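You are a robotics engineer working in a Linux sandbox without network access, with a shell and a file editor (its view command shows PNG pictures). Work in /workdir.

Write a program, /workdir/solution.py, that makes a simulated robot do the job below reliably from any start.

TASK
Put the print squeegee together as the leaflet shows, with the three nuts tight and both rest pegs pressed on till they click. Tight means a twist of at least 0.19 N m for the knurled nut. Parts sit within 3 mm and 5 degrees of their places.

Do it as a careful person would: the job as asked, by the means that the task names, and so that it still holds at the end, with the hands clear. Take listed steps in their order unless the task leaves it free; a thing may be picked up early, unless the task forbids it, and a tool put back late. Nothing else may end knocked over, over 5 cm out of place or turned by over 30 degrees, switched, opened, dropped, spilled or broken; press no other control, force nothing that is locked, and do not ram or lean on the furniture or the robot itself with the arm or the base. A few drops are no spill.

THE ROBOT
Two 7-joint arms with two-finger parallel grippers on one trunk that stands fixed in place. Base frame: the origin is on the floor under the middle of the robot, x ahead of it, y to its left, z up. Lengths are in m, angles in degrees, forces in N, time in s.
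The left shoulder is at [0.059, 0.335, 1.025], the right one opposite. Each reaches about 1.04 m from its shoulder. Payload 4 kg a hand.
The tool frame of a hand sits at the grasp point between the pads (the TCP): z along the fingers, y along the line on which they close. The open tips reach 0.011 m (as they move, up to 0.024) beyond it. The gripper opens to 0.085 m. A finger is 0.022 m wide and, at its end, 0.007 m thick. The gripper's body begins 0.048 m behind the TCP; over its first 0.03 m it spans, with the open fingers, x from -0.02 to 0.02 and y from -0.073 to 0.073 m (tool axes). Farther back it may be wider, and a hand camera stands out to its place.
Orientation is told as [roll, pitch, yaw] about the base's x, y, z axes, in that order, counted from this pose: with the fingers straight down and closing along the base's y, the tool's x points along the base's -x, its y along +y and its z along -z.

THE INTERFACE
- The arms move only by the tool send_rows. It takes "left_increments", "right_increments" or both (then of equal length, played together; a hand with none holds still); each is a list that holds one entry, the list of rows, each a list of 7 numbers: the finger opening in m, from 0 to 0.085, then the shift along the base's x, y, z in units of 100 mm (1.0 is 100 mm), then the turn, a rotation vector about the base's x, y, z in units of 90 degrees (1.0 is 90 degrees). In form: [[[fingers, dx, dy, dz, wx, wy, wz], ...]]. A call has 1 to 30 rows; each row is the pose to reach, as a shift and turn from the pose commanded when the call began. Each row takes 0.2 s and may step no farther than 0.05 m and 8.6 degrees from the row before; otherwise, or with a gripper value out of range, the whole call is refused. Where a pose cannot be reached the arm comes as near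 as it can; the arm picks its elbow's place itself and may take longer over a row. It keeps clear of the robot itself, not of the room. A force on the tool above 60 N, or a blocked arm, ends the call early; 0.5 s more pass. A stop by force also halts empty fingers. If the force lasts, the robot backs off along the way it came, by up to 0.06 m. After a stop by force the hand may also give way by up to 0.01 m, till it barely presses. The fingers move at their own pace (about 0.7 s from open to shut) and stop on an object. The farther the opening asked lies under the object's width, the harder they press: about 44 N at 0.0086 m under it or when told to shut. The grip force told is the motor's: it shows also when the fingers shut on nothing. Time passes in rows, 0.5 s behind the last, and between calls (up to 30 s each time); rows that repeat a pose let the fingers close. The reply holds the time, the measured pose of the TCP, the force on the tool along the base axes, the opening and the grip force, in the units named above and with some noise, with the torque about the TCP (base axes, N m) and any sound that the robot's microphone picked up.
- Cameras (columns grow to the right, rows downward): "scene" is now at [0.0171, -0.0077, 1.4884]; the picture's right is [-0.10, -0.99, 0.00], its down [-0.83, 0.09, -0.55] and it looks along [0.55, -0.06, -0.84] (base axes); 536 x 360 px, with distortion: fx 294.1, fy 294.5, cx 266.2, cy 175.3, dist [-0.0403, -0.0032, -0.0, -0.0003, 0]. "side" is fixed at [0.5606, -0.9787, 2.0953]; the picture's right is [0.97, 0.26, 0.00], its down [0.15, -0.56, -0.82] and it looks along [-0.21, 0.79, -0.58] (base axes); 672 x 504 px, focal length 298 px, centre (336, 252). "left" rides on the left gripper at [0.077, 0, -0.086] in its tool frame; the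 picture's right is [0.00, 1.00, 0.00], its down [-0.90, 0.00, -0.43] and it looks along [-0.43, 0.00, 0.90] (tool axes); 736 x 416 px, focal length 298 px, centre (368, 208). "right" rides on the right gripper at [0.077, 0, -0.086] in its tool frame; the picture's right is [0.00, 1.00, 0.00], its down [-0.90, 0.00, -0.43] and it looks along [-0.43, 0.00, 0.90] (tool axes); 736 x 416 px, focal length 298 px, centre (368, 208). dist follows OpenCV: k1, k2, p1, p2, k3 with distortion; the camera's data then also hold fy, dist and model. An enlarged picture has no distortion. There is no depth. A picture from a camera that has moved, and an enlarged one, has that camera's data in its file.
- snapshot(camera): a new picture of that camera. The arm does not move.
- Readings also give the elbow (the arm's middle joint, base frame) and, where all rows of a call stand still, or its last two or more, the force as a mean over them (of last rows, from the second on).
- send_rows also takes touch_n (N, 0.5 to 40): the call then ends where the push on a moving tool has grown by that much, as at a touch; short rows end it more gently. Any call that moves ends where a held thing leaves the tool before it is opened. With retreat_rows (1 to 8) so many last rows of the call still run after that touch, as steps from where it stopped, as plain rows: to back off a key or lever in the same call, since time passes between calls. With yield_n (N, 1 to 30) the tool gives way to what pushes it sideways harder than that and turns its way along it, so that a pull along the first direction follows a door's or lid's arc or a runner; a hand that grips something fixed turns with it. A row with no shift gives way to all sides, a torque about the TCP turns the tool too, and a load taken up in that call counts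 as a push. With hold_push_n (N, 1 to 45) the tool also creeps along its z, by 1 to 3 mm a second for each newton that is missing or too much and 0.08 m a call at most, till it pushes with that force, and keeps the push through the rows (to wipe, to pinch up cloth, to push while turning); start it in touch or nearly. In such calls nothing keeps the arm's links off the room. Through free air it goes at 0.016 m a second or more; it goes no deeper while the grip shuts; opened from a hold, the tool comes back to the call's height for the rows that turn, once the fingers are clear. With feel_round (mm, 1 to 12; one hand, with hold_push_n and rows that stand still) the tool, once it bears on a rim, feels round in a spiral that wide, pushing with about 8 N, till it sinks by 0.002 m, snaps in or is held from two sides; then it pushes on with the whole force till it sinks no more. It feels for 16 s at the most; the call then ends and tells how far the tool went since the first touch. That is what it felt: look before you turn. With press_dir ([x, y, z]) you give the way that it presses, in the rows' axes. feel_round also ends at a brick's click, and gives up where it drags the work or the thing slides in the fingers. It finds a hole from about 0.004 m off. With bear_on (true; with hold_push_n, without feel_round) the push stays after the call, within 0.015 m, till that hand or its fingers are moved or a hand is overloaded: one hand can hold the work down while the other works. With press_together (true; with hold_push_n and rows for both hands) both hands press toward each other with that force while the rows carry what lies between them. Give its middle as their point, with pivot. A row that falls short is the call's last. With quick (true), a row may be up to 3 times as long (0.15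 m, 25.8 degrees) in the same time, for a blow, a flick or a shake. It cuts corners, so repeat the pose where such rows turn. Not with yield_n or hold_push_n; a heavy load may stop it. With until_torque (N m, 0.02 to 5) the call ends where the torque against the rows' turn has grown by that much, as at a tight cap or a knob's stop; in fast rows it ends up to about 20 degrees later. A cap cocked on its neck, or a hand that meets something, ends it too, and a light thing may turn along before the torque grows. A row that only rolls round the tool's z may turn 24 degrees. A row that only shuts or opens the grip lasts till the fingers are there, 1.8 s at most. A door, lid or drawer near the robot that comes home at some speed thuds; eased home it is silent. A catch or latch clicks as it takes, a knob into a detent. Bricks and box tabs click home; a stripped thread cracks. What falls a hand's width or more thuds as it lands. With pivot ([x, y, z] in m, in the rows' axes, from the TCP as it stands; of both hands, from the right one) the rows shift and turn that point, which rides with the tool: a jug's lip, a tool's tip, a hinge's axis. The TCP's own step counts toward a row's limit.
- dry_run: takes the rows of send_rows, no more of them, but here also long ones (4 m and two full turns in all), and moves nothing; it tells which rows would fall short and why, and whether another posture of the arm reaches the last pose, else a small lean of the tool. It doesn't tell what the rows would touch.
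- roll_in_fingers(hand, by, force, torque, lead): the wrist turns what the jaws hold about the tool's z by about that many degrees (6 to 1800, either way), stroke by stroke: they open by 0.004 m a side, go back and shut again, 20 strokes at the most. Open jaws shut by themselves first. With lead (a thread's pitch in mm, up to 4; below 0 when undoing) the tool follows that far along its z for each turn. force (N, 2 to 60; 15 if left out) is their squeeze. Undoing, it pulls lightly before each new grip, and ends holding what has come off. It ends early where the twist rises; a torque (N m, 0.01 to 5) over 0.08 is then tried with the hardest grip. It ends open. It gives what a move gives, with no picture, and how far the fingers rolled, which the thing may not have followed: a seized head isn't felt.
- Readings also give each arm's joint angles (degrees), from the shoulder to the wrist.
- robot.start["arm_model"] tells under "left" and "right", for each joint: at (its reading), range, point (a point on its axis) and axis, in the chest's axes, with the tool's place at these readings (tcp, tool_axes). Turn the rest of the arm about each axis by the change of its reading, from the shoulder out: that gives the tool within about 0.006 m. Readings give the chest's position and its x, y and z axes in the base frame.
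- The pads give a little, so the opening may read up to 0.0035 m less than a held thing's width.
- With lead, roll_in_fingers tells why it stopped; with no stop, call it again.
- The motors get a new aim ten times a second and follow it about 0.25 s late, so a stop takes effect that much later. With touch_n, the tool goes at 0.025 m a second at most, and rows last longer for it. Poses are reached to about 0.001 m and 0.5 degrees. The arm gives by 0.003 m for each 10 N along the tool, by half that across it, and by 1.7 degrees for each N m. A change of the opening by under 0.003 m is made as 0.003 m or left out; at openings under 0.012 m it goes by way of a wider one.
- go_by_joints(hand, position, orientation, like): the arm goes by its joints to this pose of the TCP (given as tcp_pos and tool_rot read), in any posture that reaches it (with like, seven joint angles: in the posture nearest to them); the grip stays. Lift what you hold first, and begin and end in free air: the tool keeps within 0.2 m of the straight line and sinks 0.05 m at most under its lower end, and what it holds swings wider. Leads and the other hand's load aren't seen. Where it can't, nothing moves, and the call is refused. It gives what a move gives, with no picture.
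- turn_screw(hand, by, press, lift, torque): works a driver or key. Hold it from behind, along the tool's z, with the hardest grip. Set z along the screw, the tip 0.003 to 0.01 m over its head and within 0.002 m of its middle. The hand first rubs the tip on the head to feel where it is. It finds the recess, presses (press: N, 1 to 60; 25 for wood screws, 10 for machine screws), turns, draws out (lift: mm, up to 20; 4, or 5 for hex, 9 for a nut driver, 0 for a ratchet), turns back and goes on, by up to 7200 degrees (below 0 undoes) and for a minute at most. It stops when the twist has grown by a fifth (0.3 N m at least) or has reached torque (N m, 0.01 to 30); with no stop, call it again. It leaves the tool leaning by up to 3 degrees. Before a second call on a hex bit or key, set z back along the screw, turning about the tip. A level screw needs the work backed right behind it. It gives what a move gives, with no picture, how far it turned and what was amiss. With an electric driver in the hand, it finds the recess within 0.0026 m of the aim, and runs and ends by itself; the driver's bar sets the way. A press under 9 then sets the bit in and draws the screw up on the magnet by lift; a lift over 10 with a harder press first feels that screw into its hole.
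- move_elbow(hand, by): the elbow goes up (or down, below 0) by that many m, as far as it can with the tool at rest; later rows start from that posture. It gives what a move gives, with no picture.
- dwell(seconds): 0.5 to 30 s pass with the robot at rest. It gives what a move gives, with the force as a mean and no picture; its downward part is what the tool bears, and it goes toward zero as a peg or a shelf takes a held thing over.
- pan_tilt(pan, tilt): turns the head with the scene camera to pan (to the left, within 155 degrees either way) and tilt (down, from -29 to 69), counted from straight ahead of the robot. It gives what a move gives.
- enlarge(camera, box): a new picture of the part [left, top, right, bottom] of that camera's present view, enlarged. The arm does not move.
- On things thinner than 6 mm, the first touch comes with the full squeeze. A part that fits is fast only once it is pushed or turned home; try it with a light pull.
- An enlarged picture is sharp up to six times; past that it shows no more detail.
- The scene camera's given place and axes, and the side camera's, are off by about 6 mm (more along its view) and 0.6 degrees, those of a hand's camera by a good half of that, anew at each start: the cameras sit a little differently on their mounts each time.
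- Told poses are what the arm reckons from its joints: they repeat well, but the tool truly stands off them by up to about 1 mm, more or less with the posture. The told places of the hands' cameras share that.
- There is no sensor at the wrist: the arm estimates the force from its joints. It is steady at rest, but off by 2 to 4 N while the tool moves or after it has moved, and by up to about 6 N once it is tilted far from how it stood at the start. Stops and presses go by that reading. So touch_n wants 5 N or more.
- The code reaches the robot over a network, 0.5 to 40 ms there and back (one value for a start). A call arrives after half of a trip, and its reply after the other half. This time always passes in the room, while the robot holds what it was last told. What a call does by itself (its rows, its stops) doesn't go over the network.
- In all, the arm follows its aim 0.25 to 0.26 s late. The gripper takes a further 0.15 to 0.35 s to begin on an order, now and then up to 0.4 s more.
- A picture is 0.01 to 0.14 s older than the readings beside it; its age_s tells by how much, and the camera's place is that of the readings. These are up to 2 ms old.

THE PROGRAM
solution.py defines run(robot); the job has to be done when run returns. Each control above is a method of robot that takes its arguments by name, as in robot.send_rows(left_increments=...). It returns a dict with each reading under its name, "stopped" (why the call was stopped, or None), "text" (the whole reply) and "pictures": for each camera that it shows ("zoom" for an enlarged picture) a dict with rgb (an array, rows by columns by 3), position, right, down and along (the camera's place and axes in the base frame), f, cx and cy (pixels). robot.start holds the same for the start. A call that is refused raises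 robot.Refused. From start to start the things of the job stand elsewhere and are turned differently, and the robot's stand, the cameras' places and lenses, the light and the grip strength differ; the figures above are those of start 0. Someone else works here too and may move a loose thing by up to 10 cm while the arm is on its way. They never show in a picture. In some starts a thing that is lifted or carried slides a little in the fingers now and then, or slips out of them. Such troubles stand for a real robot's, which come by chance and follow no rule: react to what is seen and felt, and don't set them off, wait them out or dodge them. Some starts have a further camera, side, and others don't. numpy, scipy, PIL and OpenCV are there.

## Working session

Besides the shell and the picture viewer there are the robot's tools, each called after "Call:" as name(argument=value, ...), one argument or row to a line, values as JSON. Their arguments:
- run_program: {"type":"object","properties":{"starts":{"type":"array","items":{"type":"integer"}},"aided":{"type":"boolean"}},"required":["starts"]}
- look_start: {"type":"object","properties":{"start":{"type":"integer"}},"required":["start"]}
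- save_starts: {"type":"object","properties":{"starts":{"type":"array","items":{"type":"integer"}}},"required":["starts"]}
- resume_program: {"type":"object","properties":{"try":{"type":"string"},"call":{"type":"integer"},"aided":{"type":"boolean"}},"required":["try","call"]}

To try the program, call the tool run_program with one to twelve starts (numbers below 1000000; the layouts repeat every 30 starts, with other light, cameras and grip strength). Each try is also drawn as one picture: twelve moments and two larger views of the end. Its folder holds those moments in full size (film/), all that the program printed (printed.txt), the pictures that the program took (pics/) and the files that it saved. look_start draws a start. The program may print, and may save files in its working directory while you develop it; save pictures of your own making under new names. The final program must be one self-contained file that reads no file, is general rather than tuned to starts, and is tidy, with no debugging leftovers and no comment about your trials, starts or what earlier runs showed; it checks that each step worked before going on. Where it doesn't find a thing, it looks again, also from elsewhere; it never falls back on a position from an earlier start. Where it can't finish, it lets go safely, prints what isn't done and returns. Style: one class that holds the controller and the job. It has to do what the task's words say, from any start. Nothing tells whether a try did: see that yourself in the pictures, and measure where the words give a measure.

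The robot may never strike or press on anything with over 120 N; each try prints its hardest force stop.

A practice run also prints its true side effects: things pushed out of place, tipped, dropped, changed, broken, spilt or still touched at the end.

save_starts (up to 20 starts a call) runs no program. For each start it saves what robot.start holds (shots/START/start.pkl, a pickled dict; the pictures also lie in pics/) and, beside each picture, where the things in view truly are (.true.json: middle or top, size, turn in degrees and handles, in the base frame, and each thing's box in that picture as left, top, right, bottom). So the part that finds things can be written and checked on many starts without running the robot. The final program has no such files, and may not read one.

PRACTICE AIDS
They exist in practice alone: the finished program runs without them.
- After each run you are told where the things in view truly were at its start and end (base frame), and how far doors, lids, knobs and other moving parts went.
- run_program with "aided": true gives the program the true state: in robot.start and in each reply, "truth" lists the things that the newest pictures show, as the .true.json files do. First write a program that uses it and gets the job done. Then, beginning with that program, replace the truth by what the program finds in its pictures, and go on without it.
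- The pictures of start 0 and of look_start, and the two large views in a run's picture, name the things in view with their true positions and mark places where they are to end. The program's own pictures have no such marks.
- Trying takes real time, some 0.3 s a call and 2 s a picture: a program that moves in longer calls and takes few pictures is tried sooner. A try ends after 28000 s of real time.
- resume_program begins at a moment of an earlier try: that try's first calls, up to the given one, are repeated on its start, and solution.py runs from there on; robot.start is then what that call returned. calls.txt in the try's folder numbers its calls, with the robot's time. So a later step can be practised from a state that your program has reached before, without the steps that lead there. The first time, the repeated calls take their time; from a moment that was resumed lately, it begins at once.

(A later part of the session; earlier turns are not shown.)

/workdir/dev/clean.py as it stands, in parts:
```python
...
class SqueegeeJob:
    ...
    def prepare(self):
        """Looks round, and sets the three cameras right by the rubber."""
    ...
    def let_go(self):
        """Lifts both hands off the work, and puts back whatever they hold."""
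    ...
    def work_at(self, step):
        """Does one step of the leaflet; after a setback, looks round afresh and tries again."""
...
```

View /workdir/runs/068_start149/film.png

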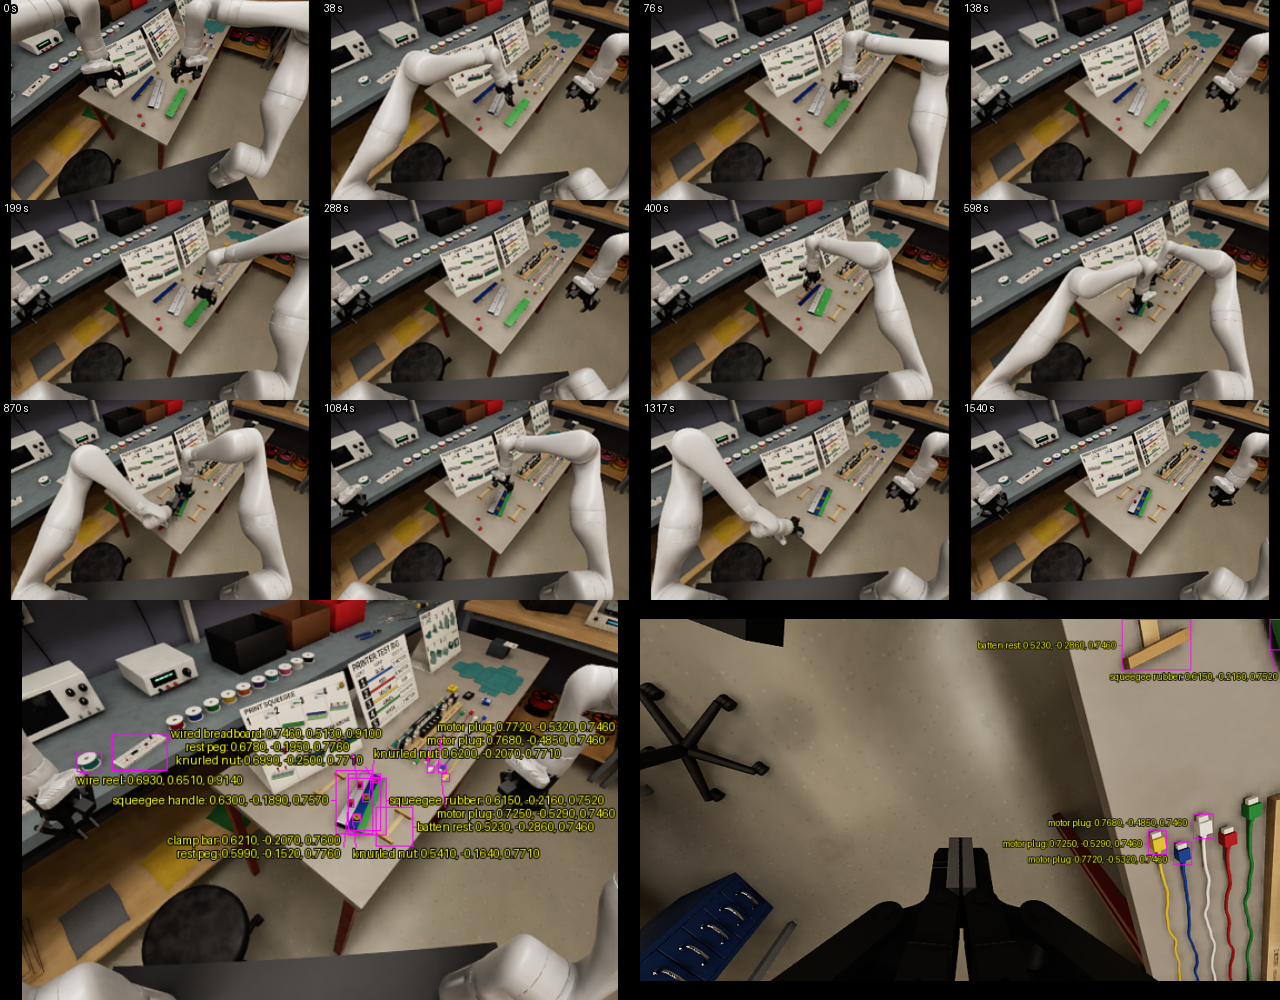

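```bash
cd /workdir && cat > dev/e16.py <<'E'

def run(robot):
    job=SqueegeeJob(robot)
    job.prepare()
    job.work_at('rubber')
    job.let_go()
E
dev/mk.sh dev/e16.py; cat src/2_vision.py | sed -n 1,282p
```

```text
    # ---------------------------------------------------------------- pictures

    @staticmethod
    def told_camera(picture):
        pose = frame(1000 * np.array(picture["position"]))
        pose[:3, :3] = Rotation.from_matrix(np.c_[picture["right"], picture["down"], picture["along"]]).as_matrix()
        return pose

    def make_view(self, picture, camera):
        told = self.pose(camera) @ self.mount[camera] if camera in HANDS else self.told_camera(picture)
        return SimpleNamespace(
            source=camera,
            rgb=cv2.GaussianBlur(picture["rgb"].astype(np.float32), (0, 0), 0.7),
            told=told,
            camera=told @ self.mount_error[camera],
            f=picture["f"],
            centre=np.array([picture["cx"], picture["cy"]]) - 0.5,
            hidden=np.zeros(picture["rgb"].shape[:2], np.uint8),
        )

    def expected_view(self, camera, pose):
        """The whole view, without a picture, of a camera whose carrier is at this pose."""
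        lens = self.lens[camera]
        return SimpleNamespace(camera=pose @ self.mount[camera] @ self.mount_error[camera], f=lens["f"],
                               centre=np.array([lens["cx"], lens["cy"]]) - 0.5,
                               hidden=np.zeros(lens["rgb"].shape[:2], np.uint8))

    def hide(self, view, pose, boxes):
        """Marks what these convex bodies, given by their corners, cover in the picture."""
        for box in boxes:
            pixels = np.clip(self.project(view, place(pose, box)), -2e4, 2e4)
            cv2.fillConvexPoly(view.hidden, cv2.convexHull(pixels.astype(np.int32)), 1)

    def look(self, camera, points=None):
        """A picture taken at rest and enlarged round the given points."""
        self.ask("dwell", seconds=0.5)
        whole = self.expected_view(camera, self.pose(camera) if camera in HANDS else np.eye(4))
        size = np.array(whole.hidden.shape[::-1])
        pixels = np.clip(self.project(whole, points), 0, size) if points is not None else np.outer((0, 1), size)
        half = size / 2 * max(np.max(np.ptp(pixels, axis=0) / size), 1 / 6)
        middle = np.clip((pixels.min(0) + pixels.max(0)) / 2, half, size - half)
        box = [int(round(v)) for v in (*(middle - half), *(middle + half))]
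        view = self.make_view(self.ask("enlarge", camera=camera, box=box)["pictures"]["zoom"], camera)
        if camera in HANDS:
            self.hide(view, self.pose(camera), self.finger_boxes(self.opening(camera)))
        return view

    @staticmethod
    def project(view, points):
        local = (np.asarray(points, float) - view.camera[:3, 3]) @ view.camera[:3, :3]
        return local[..., :2] / np.maximum(local[..., 2:], 1.0) * view.f + view.centre

    @staticmethod
    def on_level(view, pixels, height):
        """Where the rays through these pixels meet a level plane."""
        pixels = np.asarray(pixels, float)
        rays = np.concatenate([(pixels - view.centre) / view.f, np.ones_like(pixels[..., :1])], -1)
        rays = rays @ view.camera[:3, :3].T
        eye = view.camera[:3, 3]
        return eye + rays * (height - eye[2]) / np.minimum(rays[..., 2:], -1e-3)

    @staticmethod
    def sample(image, pixels):
        grid = pixels.reshape(-1, pixels.shape[-2], 2).astype(np.float32)
        values = cv2.remap(image, grid, None, cv2.INTER_LINEAR, borderMode=cv2.BORDER_REPLICATE)
        return values.reshape(*pixels.shape[:-1], *image.shape[2:])

    def in_sight(self, view, pixels):
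        inside = np.all((pixels > 2) & (pixels < np.array(view.hidden.shape[::-1]) - 3), axis=-1)
        return inside & (self.sample(view.hidden, pixels) == 0)

    # ---------------------------------------------------------------- outlines of the parts

    @staticmethod
    def edge(start, end, spacing):
        """Points along a straight edge, each with its direction: rows of six numbers."""
        start, end = np.array(start, float), np.array(end, float)
        count = max(1, round(norm(end - start) / spacing))
        points = start + np.outer((np.arange(count) + 0.5) / count, end - start)
        return np.c_[points, np.tile((end - start) / norm(end - start), (count, 1))]

    @staticmethod
    def ring(centre, radius, count):
        angles = np.linspace(0, 2 * np.pi, count, endpoint=False)
        cos, sin = np.cos(angles), np.sin(angles)
        return np.c_[centre + radius * np.c_[cos, sin, 0 * cos], -sin, cos, 0 * cos]

    def turned(self, shape, foot=(0, 0, 0)):
        """Points on a round body."""
        return np.vstack([self.ring(np.add(foot, (0, 0, z)), radius, 48)[:, :3] for radius, z in shape])

    @staticmethod
    def silhouette(points, eye, spacing):
        """The outline of a convex body as the eye sees it."""
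        ahead = points.mean(0) - eye
        axes = np.linalg.svd(ahead[None])[2][1:]
        flat = (points - eye) @ axes.T / ((points - eye) @ ahead)[:, None] * (ahead @ ahead)
        order = cv2.convexHull(flat.astype(np.float32), returnPoints=False).ravel()
        order = np.r_[order, order[0]]
        along = np.r_[0, np.cumsum(norm(np.diff(flat[order], axis=0), axis=1))]
        stops = np.arange(spacing / 2, along[-1], spacing)
        behind, before = (np.stack([np.interp((stops + step) % along[-1], along, column)
                                    for column in points[order].T], 1) for step in (-0.25, 0.25))
        return np.c_[(before + behind) / 2, (before - behind) / norm(before - behind, axis=1, keepdims=True)]

    def plate_outline(self, name):
        """Edges of the plate's face that is turned to the eye, and of its long side if that shows much better."""
        (near, far), thick = PLATES[name].y, PLATES[name].thick
        pieces = [self.ring((x, 0, 0), PLATES[name].hole, 24) for x in STUDS]
        pieces += [self.edge((-HALF_LENGTH, y, 0), (HALF_LENGTH, y, 0), 6) for y in (near, far)]
        pieces += [self.edge((x, near + 2, 0), (x, far - 2, 0), 3) for x in (-HALF_LENGTH, HALF_LENGTH)]

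        def outline(eye):
            face = np.vstack(pieces) - (0, 0, thick * (eye[2] < 0), 0, 0, 0)
            if abs(eye[2]) > abs(eye[1]) / 2:
                return face
            y = near if eye[1] < 0 else far
            side = [self.edge((-HALF_LENGTH, y, z), (HALF_LENGTH, y, z), 6) for z in (0, -thick)]
            side += [self.edge((x, y, -1), (x, y, 1 - thick), 0.7) for x in (-HALF_LENGTH, HALF_LENGTH)]
            return np.vstack(side + [face[face[:, 1] != y]] * int(abs(eye[2]) > abs(eye[1]) / 6))

        return outline

    def post_outline(self, x, y, foot, top, eye, spacing=0.8):
        shape = ((2.9, foot), (2.9, top - 1.3), (1.8, top))
        return self.silhouette(self.turned(shape, (x, y, 0)), eye, spacing)

    def handle_outline(self, eye):
        """Edges of the handle that are in sight with the parts fitted so far."""
        covered = max([FLANGE_TOP] + [PLATES[name].seat for name in PLATES if name in self.fitted])
        pieces = [self.post_outline(x, PIN_Y, TUBE_TOP, PIN_TOP, eye) for x in PINS if ("peg", x) not in self.fitted]
        pieces += [self.edge((x, TUBE_Y[0] + 2, TUBE_TOP), (x, TUBE_Y[1] - 3, TUBE_TOP), 3)
                   for x in (-HALF_LENGTH - 0.4, HALF_LENGTH + 0.4)]
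        low = [self.post_outline(x, 0, covered, STUD_TOP, eye) for x in STUDS if ("nut", x) not in self.fitted]
        for kind, x in sorted(self.done - set(PLATES)):
            foot = (x, 0 if kind == "nut" else PIN_Y, SEATS[kind])
            pieces.append(self.silhouette(self.turned(SHAPES[kind], foot), eye, 2.5))
        if "bar" in self.fitted:
            pieces += [self.edge((-HALF_LENGTH, y, covered), (HALF_LENGTH, y, covered), 12) for y in PLATES["bar"].y]
        if covered == FLANGE_TOP:
            end, front = HALF_LENGTH - 0.4, FLANGE_Y[0] + 0.5
            low.append(self.edge((-end, front, covered), (end, front, covered), 6))
            low += [self.edge((x, front, covered), (x, FLANGE_Y[1], covered), 3) for x in (-end, end)]
        for piece in low:
            share = np.clip((TUBE_TOP - piece[:, 2]) / (eye[2] - piece[:, 2]), 0, 1)
            pieces.append(piece[piece[:, 1] + share * (eye[1] - piece[:, 1]) < TUBE_Y[0] - 1])
        return np.vstack(pieces)

    def round_outline(self, kind):
        body = self.turned(SHAPES[kind])
        foot, top = SHAPES[kind][0], SHAPES[kind][-1]

        def outline(eye):
            rim, aside = self.silhouette(body, eye, 1.0), norm(eye[:2])
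            if kind == "nut" and eye[2] - top[1] > aside / 2:
                face = [self.ring((0, 0, top[1]), top[0], 77), self.ring((0, 0, top[1]), BORE_RADIUS, 40)]
                return np.vstack([rim[rim[:, 2] < top[1] - 0.5][::3]] + face)
            if -eye[2] > aside:
                return np.vstack([rim, self.ring((0, 0, 0), foot[0], 50), self.ring((0, 0, 0), BORE_RADIUS, 30)])
            return rim

        return outline

    def outline_of(self, name):
        kind = kind_of(name)
        if kind == "handle":
            return self.handle_outline
        return self.plate_outline(kind) if kind in PLATES else self.round_outline(kind)

    # ---------------------------------------------------------------- fitting outlines to pictures

    def find_edges(self, view, outline, pose, reach):
        """For each visible point of the outline: its normal, and how far off the picture's edge lies along it."""
        eye = place(inverse(pose), view.camera[:3, 3])
        samples = outline(eye)
        points, tangents = samples[:, :3], samples[:, 3:]
        normals = np.cross(points - eye, tangents)
        normals /= norm(normals, axis=1, keepdims=True)
        pixel = np.median(place(inverse(view.camera) @ pose, points)[:, 2]) / view.f
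        step = max(pixel / 2, 0.06)
        count = int(max(reach, 1.5 * pixel) / step) + 2
        offsets = step * np.arange(-count, count + 1)
        lines = points[:, None] + offsets[:, None] * normals[:, None]
        profile = sum(self.sample(view.rgb, self.project(view, place(pose, lines + side * tangents[:, None])))
                      for side in (-0.3, 0, 0.3)) / 3
        slope = norm(profile[:, 2:] - profile[:, :-2], axis=2) * max(pixel, 0.2) / (2 * step)
        peaks = (slope[:, 1:-1] >= slope[:, 2:]) & (slope[:, 1:-1] > slope[:, :-2])
        merit = peaks * slope[:, 1:-1] * np.exp(-(offsets[2:-2] / offsets[-1]) ** 2)
        best, rows = merit.argmax(1) + 1, np.arange(len(points))
        left, top, right = (slope[rows, best + i] for i in (-1, 0, 1))
        gaps = offsets[best + 1] + step * np.clip((right - left) / (2 * (2 * top - left - right) + 1e-6), -1, 1)
        weights = np.clip((merit.max(1) - 3) / 12, 0, 1)
        seen = self.in_sight(view, self.project(view, place(pose, lines[:, [0, count, -1]]))).all(1)
        return points[seen], normals[seen], gaps[seen], weights[seen], np.full(seen.sum(), max(pixel, 0.35))

    def fit(self, views, outline, pose, freedom, reaches=(2.5, 1.5, 1.0, 0.7, 0.7)):
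        """Lays the outline on the pictures' edges. Freedom: how far the pose may be off along and about its axes.

        Returns the pose and the share of the outline that lies on an edge.
        """
        total = np.zeros(6)
        prior = np.diag(1 / np.maximum(freedom, 1e-3) ** 2)
        for reach in reaches:
            found = [self.find_edges(view, outline, pose @ nudge(total), reach) for view in views]
            points, normals, gaps, weights, slack = (np.concatenate(column) for column in zip(*found))
            if len(points) < 20:
                return pose, 0.0
            slopes = np.c_[normals, np.radians(np.cross(points, normals))]
            change = np.zeros(6)
            for _ in range(5):
                trust = weights / (1 + ((gaps - slopes @ change) / np.maximum(reach / 3, slack / 2)) ** 2) ** 2
                weighted = slopes.T * trust / 0.6 ** 2
                change = np.linalg.solve(weighted @ slopes + prior, weighted @ gaps - prior @ total)
            total += change
        return pose @ nudge(total), float(np.mean(weights * (np.abs(gaps - slopes @ change) < slack + 0.25)))

    def search(self, view, outline, pose, span, turn, step=1.0):
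        """The level shift and turn of the pose, within these limits, that best lays the outline on edges."""
        samples = outline(place(inverse(pose), view.camera[:3, 3]))
        samples = samples[::len(samples) // 250 + 1]
        points, tangents = place(pose, samples[:, :3]), samples[:, 3:] @ pose[:3, :3].T
        along = self.project(view, points + 0.1 * tangents) - self.project(view, points)
        down, right = (along / norm(along, axis=1, keepdims=True) * (-1, 1)).T
        blur = max(0.5, 0.5 * step * view.f / place(inverse(view.camera), pose[:3, 3])[2])
        image = cv2.GaussianBlur(view.rgb, (0, 0), blur)
        dx, dy = (cv2.Sobel(image, cv2.CV_32F, *order) * max(blur, 1) / 8 for order in ((1, 0), (0, 1)))
        tensor = np.dstack([(dx * dx).sum(2), (dx * dy).sum(2), (dy * dy).sum(2)]) * (view.hidden == 0)[..., None]
        tensor[[0, -1]] = tensor[:, [0, -1]] = 0
        across = np.stack([right ** 2, 2 * right * down, down ** 2], 1)
        lengthwise = np.stack([down ** 2, -2 * right * down, right ** 2], 1)
        grid = np.arange(-span, span + step / 2, step)
        shifts = corners(grid, grid, [0])
        size = np.max(norm(points - points.mean(0), axis=1))
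        best = (-np.inf, pose)
        for yaw in np.linspace(-turn, turn, 2 * int(np.radians(turn) * size / step) + 1):
            spin = frame(pose[:3, 3], yaw) @ frame(-pose[:3, 3])
            values = self.sample(tensor, self.project(view, place(spin, points) + shifts[:, None]))
            strength = [np.sqrt(np.abs((values * weights).sum(2))) for weights in (across, lengthwise)]
            scores = np.tanh(np.maximum(strength[0] - strength[1], 0) / 15).mean(1)
            if scores.max() > best[0]:
                best = (scores.max(), frame(shifts[scores.argmax()]) @ spin @ pose)
        return best[1]

    # ---------------------------------------------------------------- colours

    @staticmethod
    def balanced(rgb):
        """The picture scaled so that its commonest grey, the table's, reads 1."""
        pixels = rgb[::4, ::4].reshape(-1, 3)
        top = pixels.max(1)
        grey = pixels[(top > 60) & (top < 250) & (pixels.min(1) > 0.68 * top)]
        return rgb / (np.median(grey, axis=0) if len(grey) > 50 else np.float32(170))

    def colour_mask(self, rgb, kind):
        hue, saturation, value = cv2.split(cv2.cvtColor(self.balanced(rgb), cv2.COLOR_RGB2HSV))
        matches = [((hue - low) % 360 <= (high - low) % 360) & (saturation > least) & (value > brightness)
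                   for low, high, least, brightness in COLOURS[kind]]
        return (np.any(matches, axis=0) & (saturation * value > 0.11)).astype(np.uint8)

    def coverage(self, view, mask, kind, pose):
        """The share of a part's outline that the mask fills, plus the share of the mask that it takes."""
        body = self.plate_box(kind) if kind in PLATES else self.turned(SHAPES[kind])
        hull = cv2.convexHull(self.project(view, place(pose, body)).astype(np.int32))
        drawn = cv2.fillConvexPoly(np.zeros_like(mask), hull, 1)
        both = np.count_nonzero(drawn & mask)
        return both / max(np.count_nonzero(drawn), 1) + both / max(np.count_nonzero(mask), 1)

    def patches(self, view, kind, height):
        """Patches in the colour of this kind of part, measured on the level plane at that height."""
        mask = self.colour_mask(view.rgb, kind) * (view.hidden == 0)
        found = []
        for contour in cv2.findContours(mask, cv2.RETR_EXTERNAL, cv2.CHAIN_APPROX_NONE)[0]:
            if cv2.contourArea(contour) < 12:
                continue
            rim = self.on_level(view, contour[:, 0], height)[:, :2].astype(np.float32)
            middle, (length, width), yaw = cv2.minAreaRect(rim)
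            if width > length:
                length, width, yaw = width, length, yaw + 90
            found.append(SimpleNamespace(middle=np.array([*middle, height]), length=length, width=width, yaw=yaw,
                                         area=cv2.contourArea(rim), contour=contour))
        return found
```

Call:
run_program(
  starts=[149],
)

```text
start 149: the program ran to its end; ended at 168 s after 107 calls; force stops 0; side effects: none; picture: runs/069_start149/film.png
truly, at the start (base frame, m): squeegee handle middle [0.63, -0.188, 0.757], turned -28.0 degrees; squeegee rubber middle [0.523, -0.286, 0.756], turned -43.0 degrees; clamp bar middle [0.704, -0.102, 0.755], turned -45.0 degrees; knurled nut middle [0.694, -0.394, 0.747], turned -14.0 degrees; knurled nut middle [0.827, -0.242, 0.747], turned 74.0 degrees; knurled nut middle [0.68, -0.455, 0.747], turned 58.0 degrees; rest peg middle [0.488, -0.035, 0.749], turned 74.0 degrees; rest peg middle [0.42, -0.042, 0.749], turned 134.0 degrees; batten rest middle [0.523, -0.286, 0.746], turned -43.0 degrees; batten rest middle [0.704, -0.102, 0.746], turned -45.0 degrees; motor plug middle [0.725, -0.529, 0.746], turned 45.0 degrees
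truly, at the end (base frame, m): squeegee handle middle [0.63, -0.188, 0.757], turned -28.0 degrees; squeegee rubber middle [0.615, -0.216, 0.752], turned -28.0 degrees; clamp bar middle [0.704, -0.102, 0.755], turned -45.0 degrees; knurled nut middle [0.694, -0.394, 0.747], turned -14.0 degrees; knurled nut middle [0.827, -0.242, 0.747], turned 74.0 degrees; knurled nut middle [0.68, -0.455, 0.747], turned 58.0 degrees; rest peg middle [0.488, -0.035, 0.749], turned 74.0 degrees; rest peg middle [0.42, -0.042, 0.749], turned 134.0 degrees; wire reel middle [0.693, 0.651, 0.914], turned -45.0 degrees; batten rest middle [0.523, -0.287, 0.746], turned -43.0 degrees; wired breadboard middle [0.746, 0.513, 0.91], turned -33.0 degrees; motor plug middle [0.725, -0.529, 0.746], turned 45.0 degrees; motor plug middle [0.768, -0.485, 0.746], turned 45.0 degrees; motor plug middle [0.772, -0.532, 0.746], turned 45.0 degrees
```

```bash
cd /workdir && cp dev/clean_068.py solution.py && grep -v guess runs/069_start149/out.txt | cut -c1-220 | grep -i "rubber\|calib\|table\|survey" | head -20; python3 - <<'E'
import cv2, numpy as np
d='/workdir/runs/068_start149/pics/'
ims=[cv2.imread(d+f) for f in ('090_zoom.png','102_zoom.png','107_zoom.png','119_zoom.png','123_zoom.png','186_zoom.png')]
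ims=[cv2.resize(i,(600,340)) for i in ims]
cv2.imwrite('/workdir/pics/m.png',np.vstack([np.hstack(ims[i:i+2]) for i in (0,2,4)]))
E
```

```text
  15.4 v00_inspect_rubber.jpg match 0.98 change [ 0.  0.  0.  0.  0. -0.] at [ 535.78 -268.15  743.93    0.01    0.07  -42.96]
  18.6 survey [] {'leaflet': [788.0, -56.0, 735.0], 'rubber': [536.0, -268.0, 744.0], 'bar': [708.0, -89.0, 742.0], 'handle': [618.0, -192.0, 733.0], 'nut 1': [818.0, -224.0, 735.0], 'nut 2': [689.0, -376.0, 735.0], 'nut
  57.5 calibrated 8 0.57 [  -2.06   -3.36   -1.23    0.49    0.01    0.02  530.66 -278.99  760.9   -43.43]
 106.2 calibrated 8 0.51 [  -0.56   -3.71   -3.93    0.54    0.14    0.25  530.59 -278.73  760.69  -43.23]
 115.9 v03_inspect_rubber.jpg match 0.99 change [ 0. -0.  0.  0.  0. -0.] at [ 529.62 -265.08  753.16    0.02    1.06  -42.72]
 124.9 v04_inspect_rubber.jpg match 0.99 change [ 0.  0.  0. -0.  0.  0.] at [ 536.8  -281.82  751.49    0.01    0.06  -42.96]
 128.2 survey [] {'leaflet': [788.0, -68.0, 740.0], 'rubber': [537.0, -282.0, 751.0], 'bar': [709.0, -103.0, 749.0], 'handle': [620.0, -206.0, 738.0], 'nut 1': [692.0, -391.0, 740.0], 'nut 2': [678.0, -452.0, 740.0], 'nu
 128.2 STEP rubber
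 128.2 plan rubber right [ 15.   -11.    13.19   0.     0.   180.  ] 14.0
 135.8 v07_inspect_rubber.jpg match 1.00 change [-6.7  -2.23  8.52 -0.06  0.13 -0.29] at [ 530.38 -278.89  760.01   -0.05    0.19  -43.26]
 142.9 gripped rubber 50.2 32.4
 145.2 v08_hold_rubber.jpg match 1.00 change [ 0.32 -0.18  0.74 -0.05 -0.35  0.03] at [ 530.59 -278.85  785.25   -0.11   -0.16  -43.23]
 151.1 v10_hold_rubber.jpg match 1.00 change [-0.03 -0.02 -0.31 -0.09  0.19  0.02] at [ 620.21 -206.48  787.65    0.11    0.22  -27.61]
 164.2 v11_inspect_rubber.jpg match 0.88 change [ 0.3   0.05 -0.42 -0.21  0.06 -0.1 ] at [ 620.07 -206.9   756.56   -0.21    0.14  -28.19]
```

View /workdir/pics/m.png

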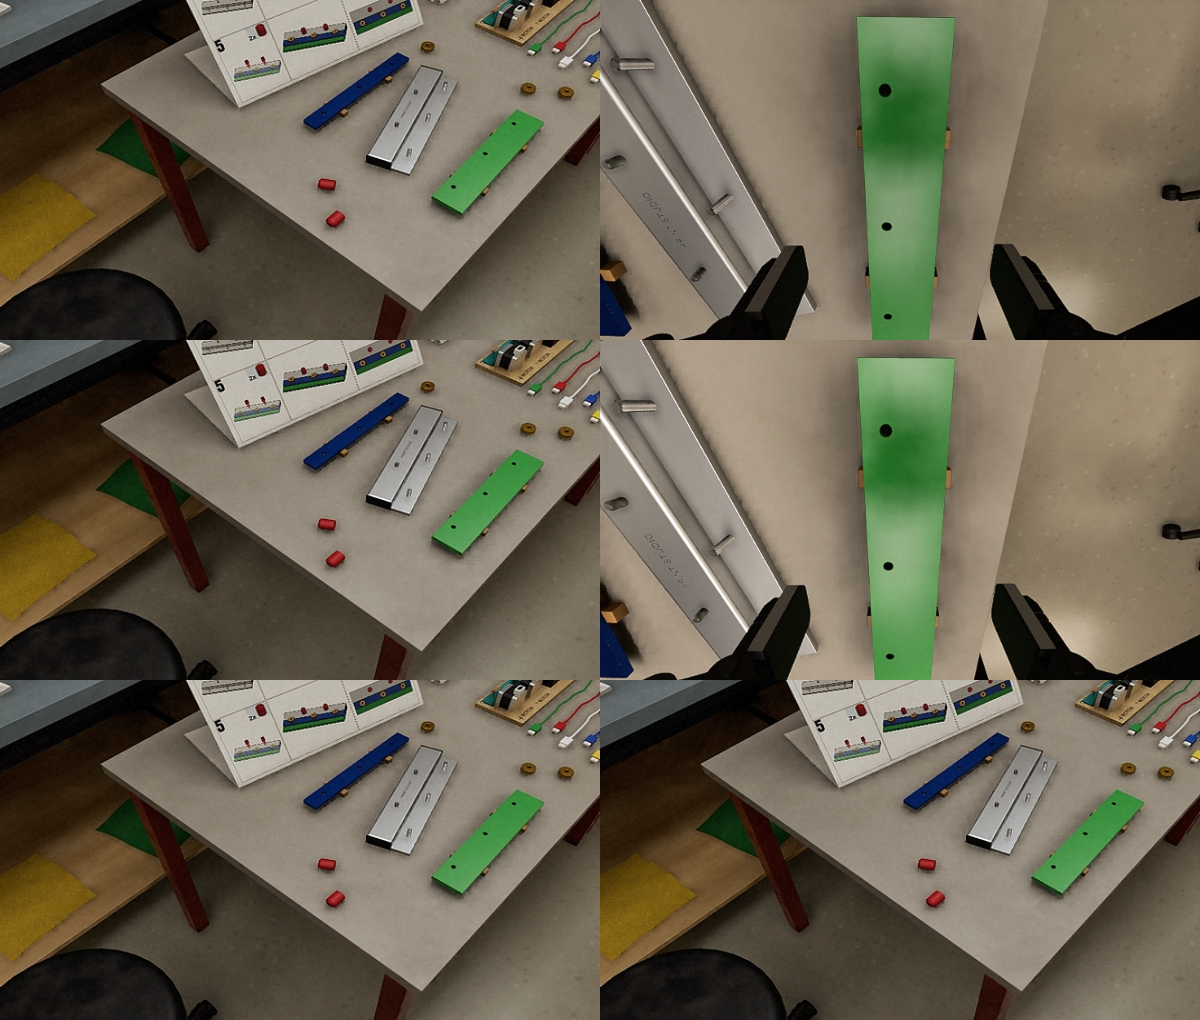

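```bash
cd /workdir && cat src/4_find.py
```

```text
    # ---------------------------------------------------------------- finding the parts

    def plan_view(self, view, height, cell):
        """The picture as seen from straight above on a level plane, rows along x; and which cells it shows."""
        xs, ys = (np.arange(low, high, cell) for low, high in WORK_AREA)
        pixels = self.project(view, corners(xs, ys, [height])).reshape(len(xs), len(ys), 2)
        return self.sample(view.rgb, pixels), self.in_sight(view, pixels)

    def covered(self, view, names, margin):
        """A copy of the view in which these parts, where known, are marked as hiding what is behind them."""
        view = SimpleNamespace(**{**vars(view), "hidden": view.hidden.copy()})
        for name in set(names) & set(self.parts):
            self.hide(view, self.parts[name], [self.extent(name, margin)])
        return view

    def plate_patches(self, view, name, height):
        """Patches that may be this plate, the likeliest first. One that has been handled may show only its side."""
        widest, rated = self.width_of(name) + 5, []
        for patch in self.patches(view, name, height):
            if patch.area > 1500 and all(low < v < high for v, (low, high) in zip(patch.middle, WORK_AREA)):
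                width = np.clip(patch.width, PLATES[name].thick, widest) if name in self.handled else widest
                rated.append((abs(np.log(patch.length / 255)) * 3 + abs(np.log(patch.width / width))
                              + abs(np.log(patch.area / (250 * width))) + np.log(widest / width) / 2, patch))
        return [patch for rating, patch in sorted(rated, key=lambda pair: pair[0]) if rating < 1.6]

    def find_table(self, view):
        """The table's height, from how large the rubber looks."""
        level = view.camera[2, 3] - 750
        for patch in self.plate_patches(view, "rubber", level):
            top = view.camera[2, 3] - 750 * 254 / patch.length
            self.table = top - REST_TOP - PLATES["rubber"].thick
            return True
        return False

    def plate_guesses(self, name, view, patch, levels, rolls):
        """Poses of a plate that would show as this patch, with each of its ends lying at one of these levels."""
        plate = PLATES[name]
        ends = self.project(view, place(frame(patch.middle, patch.yaw), corners((-0.5, 0.5), [0], [0]) * patch.length))
        pairs = [[self.on_level(view, end, self.table + level + plate.thick) for end, level in zip(ends, pair)]
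                 for pair in itertools.product(levels, repeat=2)]
        pairs.sort(key=lambda pair: abs(norm(pair[1] - pair[0]) - 254))
        for (first, last), turn, roll in itertools.product(pairs[:5], (0, 180), rolls):
            along = last - first
            pose = frame((first + last) / 2, bearing(along), -bearing((norm(along[:2]), along[2])))
            yield pose @ nudge((0, 0, 0, roll, 0, 0)) @ frame(yaw=turn) @ frame((0, -np.mean(plate.y), 0))

    def edgewise_guesses(self, name, view, patch):
        """Poses of a plate that would show as this patch if it stood on a long edge."""
        plate, pixel = PLATES[name], self.project(view, patch.middle)
        for level, roll in itertools.product((0, 12, 24), (-90, 90)):
            pose = frame(self.on_level(view, pixel, self.table + level + self.width_of(name) / 2), patch.yaw)
            yield pose @ nudge((0, 0, 0, roll, 0, 0)) @ frame((0, -np.mean(plate.y), plate.thick / 2))

    def find_plate(self, name, view):
        """Looks for a plate that lies level, as on its rest, and failing that for one that lies anyhow."""
        outline, top = self.plate_outline(name), self.table + REST_TOP + PLATES[name].thick
        for patch in self.plate_patches(view, name, top):
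            near = self.look(view.source, place(frame(patch.middle, patch.yaw), corners((-150, 150), (-50, 50), [0])))
            fits = [self.fit([near], outline, self.search(near, outline, guess, 8, 2), FREEDOM["level"])
                    for guess in self.plate_guesses(name, view, patch, [REST_TOP], [0])]
            found, match = max(fits, key=lambda fit: fit[1])
            if match < 0.85 and self.calibrated:
                guesses = [*self.plate_guesses(name, view, patch, (0, 12, 24, 36), range(-75, 76, 25)),
                           *self.edgewise_guesses(name, view, patch)]
                fits += [self.fit([near], outline, self.search(near, outline, guess, 8, 1.5, 1.5), FREEDOM["dropped"])
                         for guess in guesses]
                mask = self.colour_mask(near.rgb, name)
                found, match = max(fits, key=lambda fit: fit[1] + 0.05 * (lean(fit[0]) < 1)
                                   + 2 * self.coverage(near, mask, name, fit[0]))
            self.note("inspect", name, match, near, found, found)
            if match > 0.45:
                self.parts[name] = found
                if name not in self.handled and lean(found) < 1 and abs(found[2, 3] - top) < 6:
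                    self.parts["rest of " + name] = raised(found, self.table - found[2, 3])
                return True
        return False

    def find_leaflet(self, view):
        """Looks for the white sheet that leans back behind the parts."""
        white = cv2.GaussianBlur(self.balanced(view.rgb).min(2), (0, 0), 1)
        border = np.array([(x, 0, 0, 0, 1) for x in range(-200, 201, 16)]
                          + [(x, 0, z, -np.sign(x), 0) for x in (-210, 210) for z in range(12, 190, 12)], float)
        inward = np.c_[border[:, 3], 0 * border[:, 3], border[:, 4]]
        probes = np.vstack([border[:, :3] + 4 * inward, border[:, :3] - 5 * inward])
        shifts = corners(np.arange(500, 1000, 6), np.arange(-350, 400, 6), [self.table])
        best = (0.35, None)
        for yaw in np.arange(-75, 76, 2.5):
            pose = frame(yaw=yaw) @ nudge((0, 0, 0, -LEAFLET_LEAN, 0, 0))
            pixels = self.project(view, place(pose, probes) + shifts[:, None])
            inside, outside = np.split(self.sample(white, pixels), 2, axis=1)
            seen = np.logical_and(*np.split(self.in_sight(view, pixels), 2, axis=1))
            scores = (np.tanh(8 * (inside - np.maximum(outside, 0.9))) * seen).mean(1)
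            if scores.max() > best[0]:
                best = (scores.max(), frame(shifts[scores.argmax()]) @ pose)
        self.note("leaflet", best[0])
        if best[1] is not None:
            self.parts["leaflet"] = best[1]
        return best[1] is not None

    def tube_guesses(self, view):
        """Poses at which a grey rectangle as large as the top of the handle's tube shows, the likeliest first."""
        cell = 2.0
        image, seen = self.plan_view(view, self.table + TUBE_TOP, cell)
        image = self.balanced(image)
        coloured = (np.ptp(image, axis=2) > 0.25) | ~seen
        layers = np.dstack([image, coloured]).astype(np.float32)
        middle = np.array(seen.shape[::-1]) / 2
        length, width = round(HALF_LENGTH / cell), round(np.ptp(TUBE_Y) / 2 / cell)
        found = []
        for yaw in np.arange(0, 180, 2.5):
            turn = cv2.getRotationMatrix2D(middle, -yaw, 1)
            turned = cv2.warpAffine(layers, turn, seen.shape[::-1], borderValue=(1, 1, 1, 1))
            across, along = (norm(cv2.Sobel(turned[..., :3].copy(), -1, *order), axis=2) for order in ((1, 0), (0, 1)))
            sides = cv2.blur(np.tanh(np.maximum(across - along, 0)), (2, 2 * length))
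            ends = cv2.blur(np.tanh(np.maximum(along - across, 0) / 2), (2 * width, 3))
            score = sum(np.roll(sides, sign * width, 1) + 1.5 * np.roll(ends, sign * length, 0) for sign in (-1, 1))
            score -= 8 * cv2.blur(turned[..., 3], (2 * width - 4, 2 * length))
            row, column = np.unravel_index(score.argmax(), score.shape)
            y, x = cv2.invertAffineTransform(turn) @ (column, row, 1) * cell
            found.append((score.max(), np.array([WORK_AREA[0][0] + x, WORK_AREA[1][0] + y, self.table]), yaw))
        guesses = []
        for score, middle, yaw in sorted(found, key=lambda guess: -guess[0]):
            if all(norm(middle - other[:3, 3]) > 40 for other in guesses):
                guesses.append(frame(middle, yaw))
        return guesses[:3]

    def find_handle(self, view):
        before = [frame((*place(self.parts[name], (0, np.mean(TUBE_Y), 0))[:2], self.table), heading(self.parts[name]))
                  for name in self.loose("handle")]
        for tube in before + self.tube_guesses(self.covered(view, ["leaflet"], 0)):
            near = self.look(view.source, place(tube, corners((-150, 150), (-70, 70), (0, PIN_TOP))))
            near, fits = self.covered(near, PLATES, 1), []
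            for turn, aside in itertools.product((0, 180), (-15, 0, 15)):
                guess = tube @ frame(yaw=turn) @ frame((0, aside - np.mean(TUBE_Y), 0))
                guess = self.search(near, self.handle_outline, guess, 10, 2.5)
                fits.append(self.fit([near], self.handle_outline, guess, FREEDOM["handle"]))
            found, match = max(fits, key=lambda fit: fit[1] + sum(0.06 * fit[0][:3, 0] @ old[:3, 0] for old in before))
            self.note("inspect", "handle", match, near, found, found); self.note("  ", np.round([f[1] for f in fits], 2).tolist())
            if match > 0.55:
                self.parts["handle"] = found
                return True
        return False

    def map_table(self, view):
        """Maps how much bare table there is round each place, counting the parts' own places as bare."""
        view = self.covered(view, ["leaflet"], 0)
        image, seen = self.plan_view(view, self.table, MAP_CELL)
        image = self.balanced(image)
        change = cv2.morphologyEx(image, cv2.MORPH_GRADIENT, np.ones((3, 3))).max(2)
        plain = seen & (change < 0.09) & (np.ptp(image, axis=2) < 0.2) & (image.mean(2) > 0.6)
        labels = cv2.connectedComponents(cv2.erode(plain.astype(np.uint8), np.ones((3, 3))), connectivity=4)[1]
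        under, beside = (seen & ~self.plan_view(self.covered(view, names, margin), self.table, MAP_CELL)[1]
                         for names, margin in ((set(self.parts) - {"leaflet"}, 36), (["handle"], 45)))
        top = np.isin(labels, labels[beside & (labels > 0)]) | beside
        hull = cv2.convexHull(cv2.findNonZero(top.astype(np.uint8)))
        table_top = cv2.fillConvexPoly(np.zeros(top.shape, np.uint8), hull, 1)
        self.bare = MAP_CELL * cv2.distanceTransform(table_top & (plain | under), cv2.DIST_L2, 5)
        taken = (table_top & seen & ~plain & ~under).astype(np.uint8)
        self.clutter = cv2.morphologyEx(taken, cv2.MORPH_CLOSE, np.ones((9, 9)))

    @staticmethod
    def on_map(chart, points):
        cells = np.round((np.asarray(points)[..., :2] - np.array(WORK_AREA)[:, 0]) / MAP_CELL).astype(int)
        cells = np.clip(cells, 0, np.array(chart.shape) - 1)
        return chart[cells[..., 0], cells[..., 1]]

    def round_patches(self, view, kind, height):
        """Patches in the colour of the nuts or pegs, but for those of fitted ones, of the rests and of the leaflet."""
        view = self.covered(view, ["leaflet"], 0)
        for x, y in POSTS[kind]:
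            if (kind, x) in self.fitted:
                body = self.turned(SHAPES[kind]) * (1.2, 1.2, 1.1)
                self.hide(view, self.parts["handle"] @ frame((x, y, SEATS[kind])), [body])
        for rest in self.loose("rest") if kind == "nut" else ():
            self.hide(view, self.parts[rest], [grown(box, 1) for box in self.part_boxes(rest)[:2]])
        return self.patches(view, kind, height)

    def round_guesses(self, view, kind):
        """Places where a loose nut or peg may lie, each with how unlikely that is."""
        tint, guesses = np.ptp(self.balanced(view.rgb), axis=2), []
        for patch in self.round_patches(view, kind, self.table + 9):
            distance = norm(patch.middle - self.parts["handle"][:3, 3])
            if 150 < patch.area < 1500 and patch.length < 60 and distance < 480:
                halo = self.project(view, self.ring(patch.middle, patch.length / 2 + 7, 40)[:, :3])
                crowded = np.mean(self.sample(tint, halo[None]) > 0.2)
                solid = patch.area / (patch.length * patch.width)
                doubt = (abs(np.log(patch.area / ROUND_AREA[kind])) + max(patch.length / patch.width - 1.4, 0)
                         + 3 * max(0.7 - solid, 0) + 1.5 * crowded + max(distance - 300, 0) / 200
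                         + sum(norm(patch.middle - decoy) < 20 for decoy in self.decoys))
                self.note("   guess", kind, patch.middle[:2].round(), round(patch.area), round(patch.length), round(patch.width), solid, float(crowded), float(doubt))
                guesses.append((doubt, patch.middle))
        return guesses

    def overviews(self):
        """Pictures of the work area: from the head, then from each hand held high over it."""
        for hand in HANDS:
            self.park(hand)
        if "scene" not in self.mount:
            self.ask("pan_tilt", pan=-3, tilt=50)
            self.lens["scene"] = self.ask("snapshot", camera="scene")["pictures"]["scene"]
            self.mount["scene"] = self.told_camera(self.lens["scene"])
        level = self.table or self.mount["scene"][2, 3] - 750
        yield self.look("scene", corners((260, 980), (-330, 330), [level]))
        for hand, (x, y) in itertools.product(HANDS[::-1], ((400, 120), (620, 200))):
            self.use(hand)
            self.jaws[hand] = WIDE_OPEN
            self.move(hand, stance((x, SIDE[hand] * y, self.shoulder[hand][2] + 40), 0, 5), 40)
            yield self.look(hand)

    def find_rounds(self, kind, guesses, view):
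        """Places the loose nuts or pegs by the best guesses from this and earlier views. Tells if all are sure."""
        wanted = sum((kind, x) not in self.fitted for x, _ in POSTS[kind])
        self.parts = {name: pose for name, pose in self.parts.items() if kind_of(name) != kind}
        guesses += self.round_guesses(view, kind)
        chosen = []
        for doubt, middle in sorted(guesses, key=lambda guess: guess[0]):
            if doubt < 2.5 and len(chosen) < wanted and all(norm(middle - other) > 19 for _, other in chosen):
                chosen.append((doubt, middle))
                self.parts[f"{kind} {len(chosen)}"] = self.on_table(kind, frame(tilt=90 * (kind == "peg")), middle)
        return sum(doubt < 1.2 for doubt, _ in chosen) == wanted

    def survey(self):
        """Finds the handle, the leaflet and all parts that are still loose, from as many sides as it takes."""
        plates = [name for name in PLATES if name not in self.fitted]
        missing = {"leaflet": self.find_leaflet, **{name: partial(self.find_plate, name) for name in plates},
                   "handle": self.find_handle}
        guesses = {kind: [] for kind in SHAPES}
        for view in self.overviews():
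            if self.table is None and not self.find_table(view):
                continue
            missing = {name: find for name, find in missing.items() if not find(view)}
            if "handle" not in self.parts:
                continue
            sure = [self.find_rounds(kind, guesses[kind], view) for kind in SHAPES]
            if self.bare is None:
                self.map_table(view)
            if all(sure) and not missing:
                break
        self.note("survey", list(missing), {n: p[:3, 3].round().tolist() for n, p in self.parts.items()})
        self.require("handle" in self.parts, "the handle is nowhere to be seen")
        for name in plates:
            self.require(name not in missing, f"the {name} is nowhere to be seen")

    def calibration_poses(self, hand, target):
        """Poses of the hand that show the target from directions as different as can be."""
        body, obstacles = self.hand_points(WIDE_OPEN), self.obstacles()
        poses = []
        for yaw, tilt in itertools.product(range(-180, 180, 20), (-20, 0, 15, 30)):
            pose = stance((0, 0, 0), yaw, tilt)
            pose[:3, 3] = target - place(pose @ self.mount[hand], (0, 0, 240))
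            if self.strain(hand, pose) < 0 and self.clearance(place(pose, body), obstacles) > 30:
                poses.append(pose)
        chosen = poses[:1]
        while len(chosen) < min(8, len(poses)):
            novelty = [min(norm(difference(pose, other)[1] * (2, 2, 1)) for other in chosen) for pose in poses]
            chosen.append(poses[np.argmax(novelty)])
        return sorted(chosen, key=lambda pose: SIDE[hand] * self.arm_shape(hand, pose)[2])

    def calibrate(self, hand):
        """Finds how the hand's camera truly sits, from views of the rubber. Tells whether they agree."""
        outline, rubber, sightings = self.plate_outline("rubber"), self.parts["rubber"], []
        for pose in self.calibration_poses(hand, place(rubber, (0, -11, 0))):
            self.travel(hand, pose)
            view = self.look(hand, place(rubber, corners((-140, 140), (-50, 30), (0,))))
            guesses = [self.search(view, outline, raised(rubber, height), 32, 4, 2) for height in range(-30, 31, 10)]
            seen, match = max((self.fit([view], outline, guess, (8, 8, 10, 2, 2, 3), (4, 3, 2, 1, 0.7))
                               for guess in guesses), key=lambda fit: fit[1])
            if match > 0.8:
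                sightings.append((view, seen))
        if len(sightings) < 5:
            return False
        marks = np.array([(-90, 0, 0), (0, 0, 0), (90, 0, 0), (-60, -36, 0), (60, -36, 0)])

        def errors(unknowns):
            mount, strays = unknowns[4:10], unknowns[10:].reshape(-1, 6)
            points = place(frame(unknowns[:3], unknowns[3]), marks)
            gaps = [mount / MOUNT_DOUBT, (strays / POSE_DOUBT).ravel()]
            for (view, seen), stray in zip(sightings, strays):
                true = SimpleNamespace(camera=view.told @ nudge(mount + stray), f=view.f, centre=view.centre)
                scale = norm(seen[:3, 3] - view.camera[:3, 3]) / view.f / MARK_DOUBT
                gaps.append(scale * (self.project(true, points) - self.project(view, place(seen, marks))).ravel())
            return np.concatenate(gaps)

        best = least_squares(errors, np.r_[rubber[:3, 3], heading(rubber), np.zeros(6 + 6 * len(sightings))])
        self.note("calibrated", len(sightings), float(np.sqrt(np.mean(best.fun ** 2))), np.r_[best.x[4:10], best.x[:4]])
        if np.sqrt(np.mean(best.fun ** 2)) > 1.2:
            return False
        self.mount_error[hand] = nudge(best.x[4:10])
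        self.parts["rubber"] = self.calibrated[hand] = frame(best.x[:3], best.x[3])
        return True

    def prepare(self):
        """Looks round, and sets the three cameras right by the rubber."""
        self.survey()
        for hand in HANDS:
            if hand not in self.calibrated:
                self.use(hand)
                self.require(self.calibrate(hand), f"the {hand} camera's views of the rubber do not agree")
        top = np.mean([pose[2, 3] for pose in self.calibrated.values()])
        rubber = raised(self.calibrated["right"], top - self.calibrated["right"][2, 3])
        self.table = top - REST_TOP - PLATES["rubber"].thick
        view = next(self.overviews())
        if self.find_plate("rubber", view) and norm(self.parts["rubber"][:3, 3] - rubber[:3, 3]) < 35:
            error = frame(rubber[:3, 3] - self.parts["rubber"][:3, 3])
            self.mount_error["scene"] = inverse(view.told) @ error @ view.camera
        self.bare = None
        self.survey()
```

```bash
cd /workdir/runs && for f in 05[5-9]_*/out.txt 06*/out.txt; do grep -A3 "plan rubber\|plan bar" $f | grep "inspect_\(rubber\|bar\)" | head -2 | sed -E 's/.*inspect_([a-z]+).jpg match ([0-9.]+) change \[ *([-0-9.]+) +([-0-9.]+) +([-0-9.]+).*/\1 \2 (\3 \4 \5)/' | tr '\n' ';'; echo $f; done | head -30; grep -c "is not where it was seen" 0[56]*/printed.txt | grep -v ":0" | tr '\n' ' '; grep -h "Setback" 06[08]_*/printed.txt 05[0-7]_*/printed.txt | sed -E 's/[0-9]+/N/g' | cut -c1-90 | sort | uniq -c | sort -rn | head -20
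```

```text
rubber 1.00 (0.34 0.06 -0.02);bar 1.00 (-0.97 -2.39 0.68);055_start5/out.txt
bar 1.00 (-0.25 0.08 0.53);bar 1.00 (0.34 0.28 0.69);056_start14/out.txt
rubber 0.97 (0.79 0.7 -2.01);bar 1.00 (-0.53 -0.82 -0.59);058_start114/out.txt
rubber 1.00 (0.07 -0.17 -0.01);bar 0.95 (-1.87 -0.21 -3.15);058_start90/out.txt
058_start96/out.txt
rubber 0.98 (0.65 0.69 -1.15);bar 1.00 (0.89 1.02 0.04);059_start114/out.txt
rubber 1.00 (0.12 -0.07 0.91);bar 0.92 (1.62 0.33 -2.32);059_start90/out.txt
rubber 0.98 (-1.12 -1.09 -1.18);bar 1.00 (-1.53 1.58 -1.1);059_start96/out.txt
063_start136/out.txt
bar 0.98 (0.48 0.25 -1.87);064_start136/out.txt
rubber 0.93 (-0.18 -0.05 -0.47);065_start136/out.txt
rubber 1.00 (-0.42 0.88 -0.09);bar 1.00 (2.39 -0.18 -0.01);066_start124/out.txt
rubber 1.00 (-0.15 0.89 -0.23);bar 1.00 (2.14 -0.3 -0.03);067_start124/out.txt
rubber 0.94 (-0.22 -0.22 -0.69);bar 0.99 (0.47 0.43 -1.6);067_start136/out.txt
rubber 1.00 (-6.7 -2.23 8.52);069_start149/out.txt
057_start108/printed.txt:1 057_start111/printed.txt:1 057_start90/printed.txt:1 057_start96/printed.txt:1 060_start130/printed.txt:1 060_start133/printed.txt:1 060_start142/printed.txt:1 064_start136/printed.txt:12 068_start134/printed.txt:1 068_start143/printed.txt:1 068_start146/printed.txt:1 068_start149/printed.txt:7      25 Setback: the peg is not home
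     11 Setback: the rubber is nowhere to be seen
      8 Setback: the right arm was stopped on its way: stopped in row N (right hand): the held thi
      8 Setback: the nut N is not where it was seen
      6 Setback: the rubber is not where it was seen
      4 Setback: the fingers had no room round the peg N
      4 Setback: the fingers had no room round the bar
      3 Setback: the peg N is not where it was seen
      3 Setback: the left arm was stopped on its way: stopped in row N (left hand): the held thing
      2 Setback: the right camera's views of the rubber do not agree
      2 Setback: the nut N is hard to make out
      2 Setback: the left arm does not reach its aim
      2 Setback: the fingers had no room round the rubber
      2 Setback: the fingers had no room round the nut N
      1 Setback: the rubber does not go over the studs
      1 Setback: the right arm does not reach its aim
      1 Setback: the nut N slipped out of the fingers
      1 Setback: the fingers missed the rubber
      1 Setback: the fingers missed the nut N
      1 Setback: the fingers missed the bar
```

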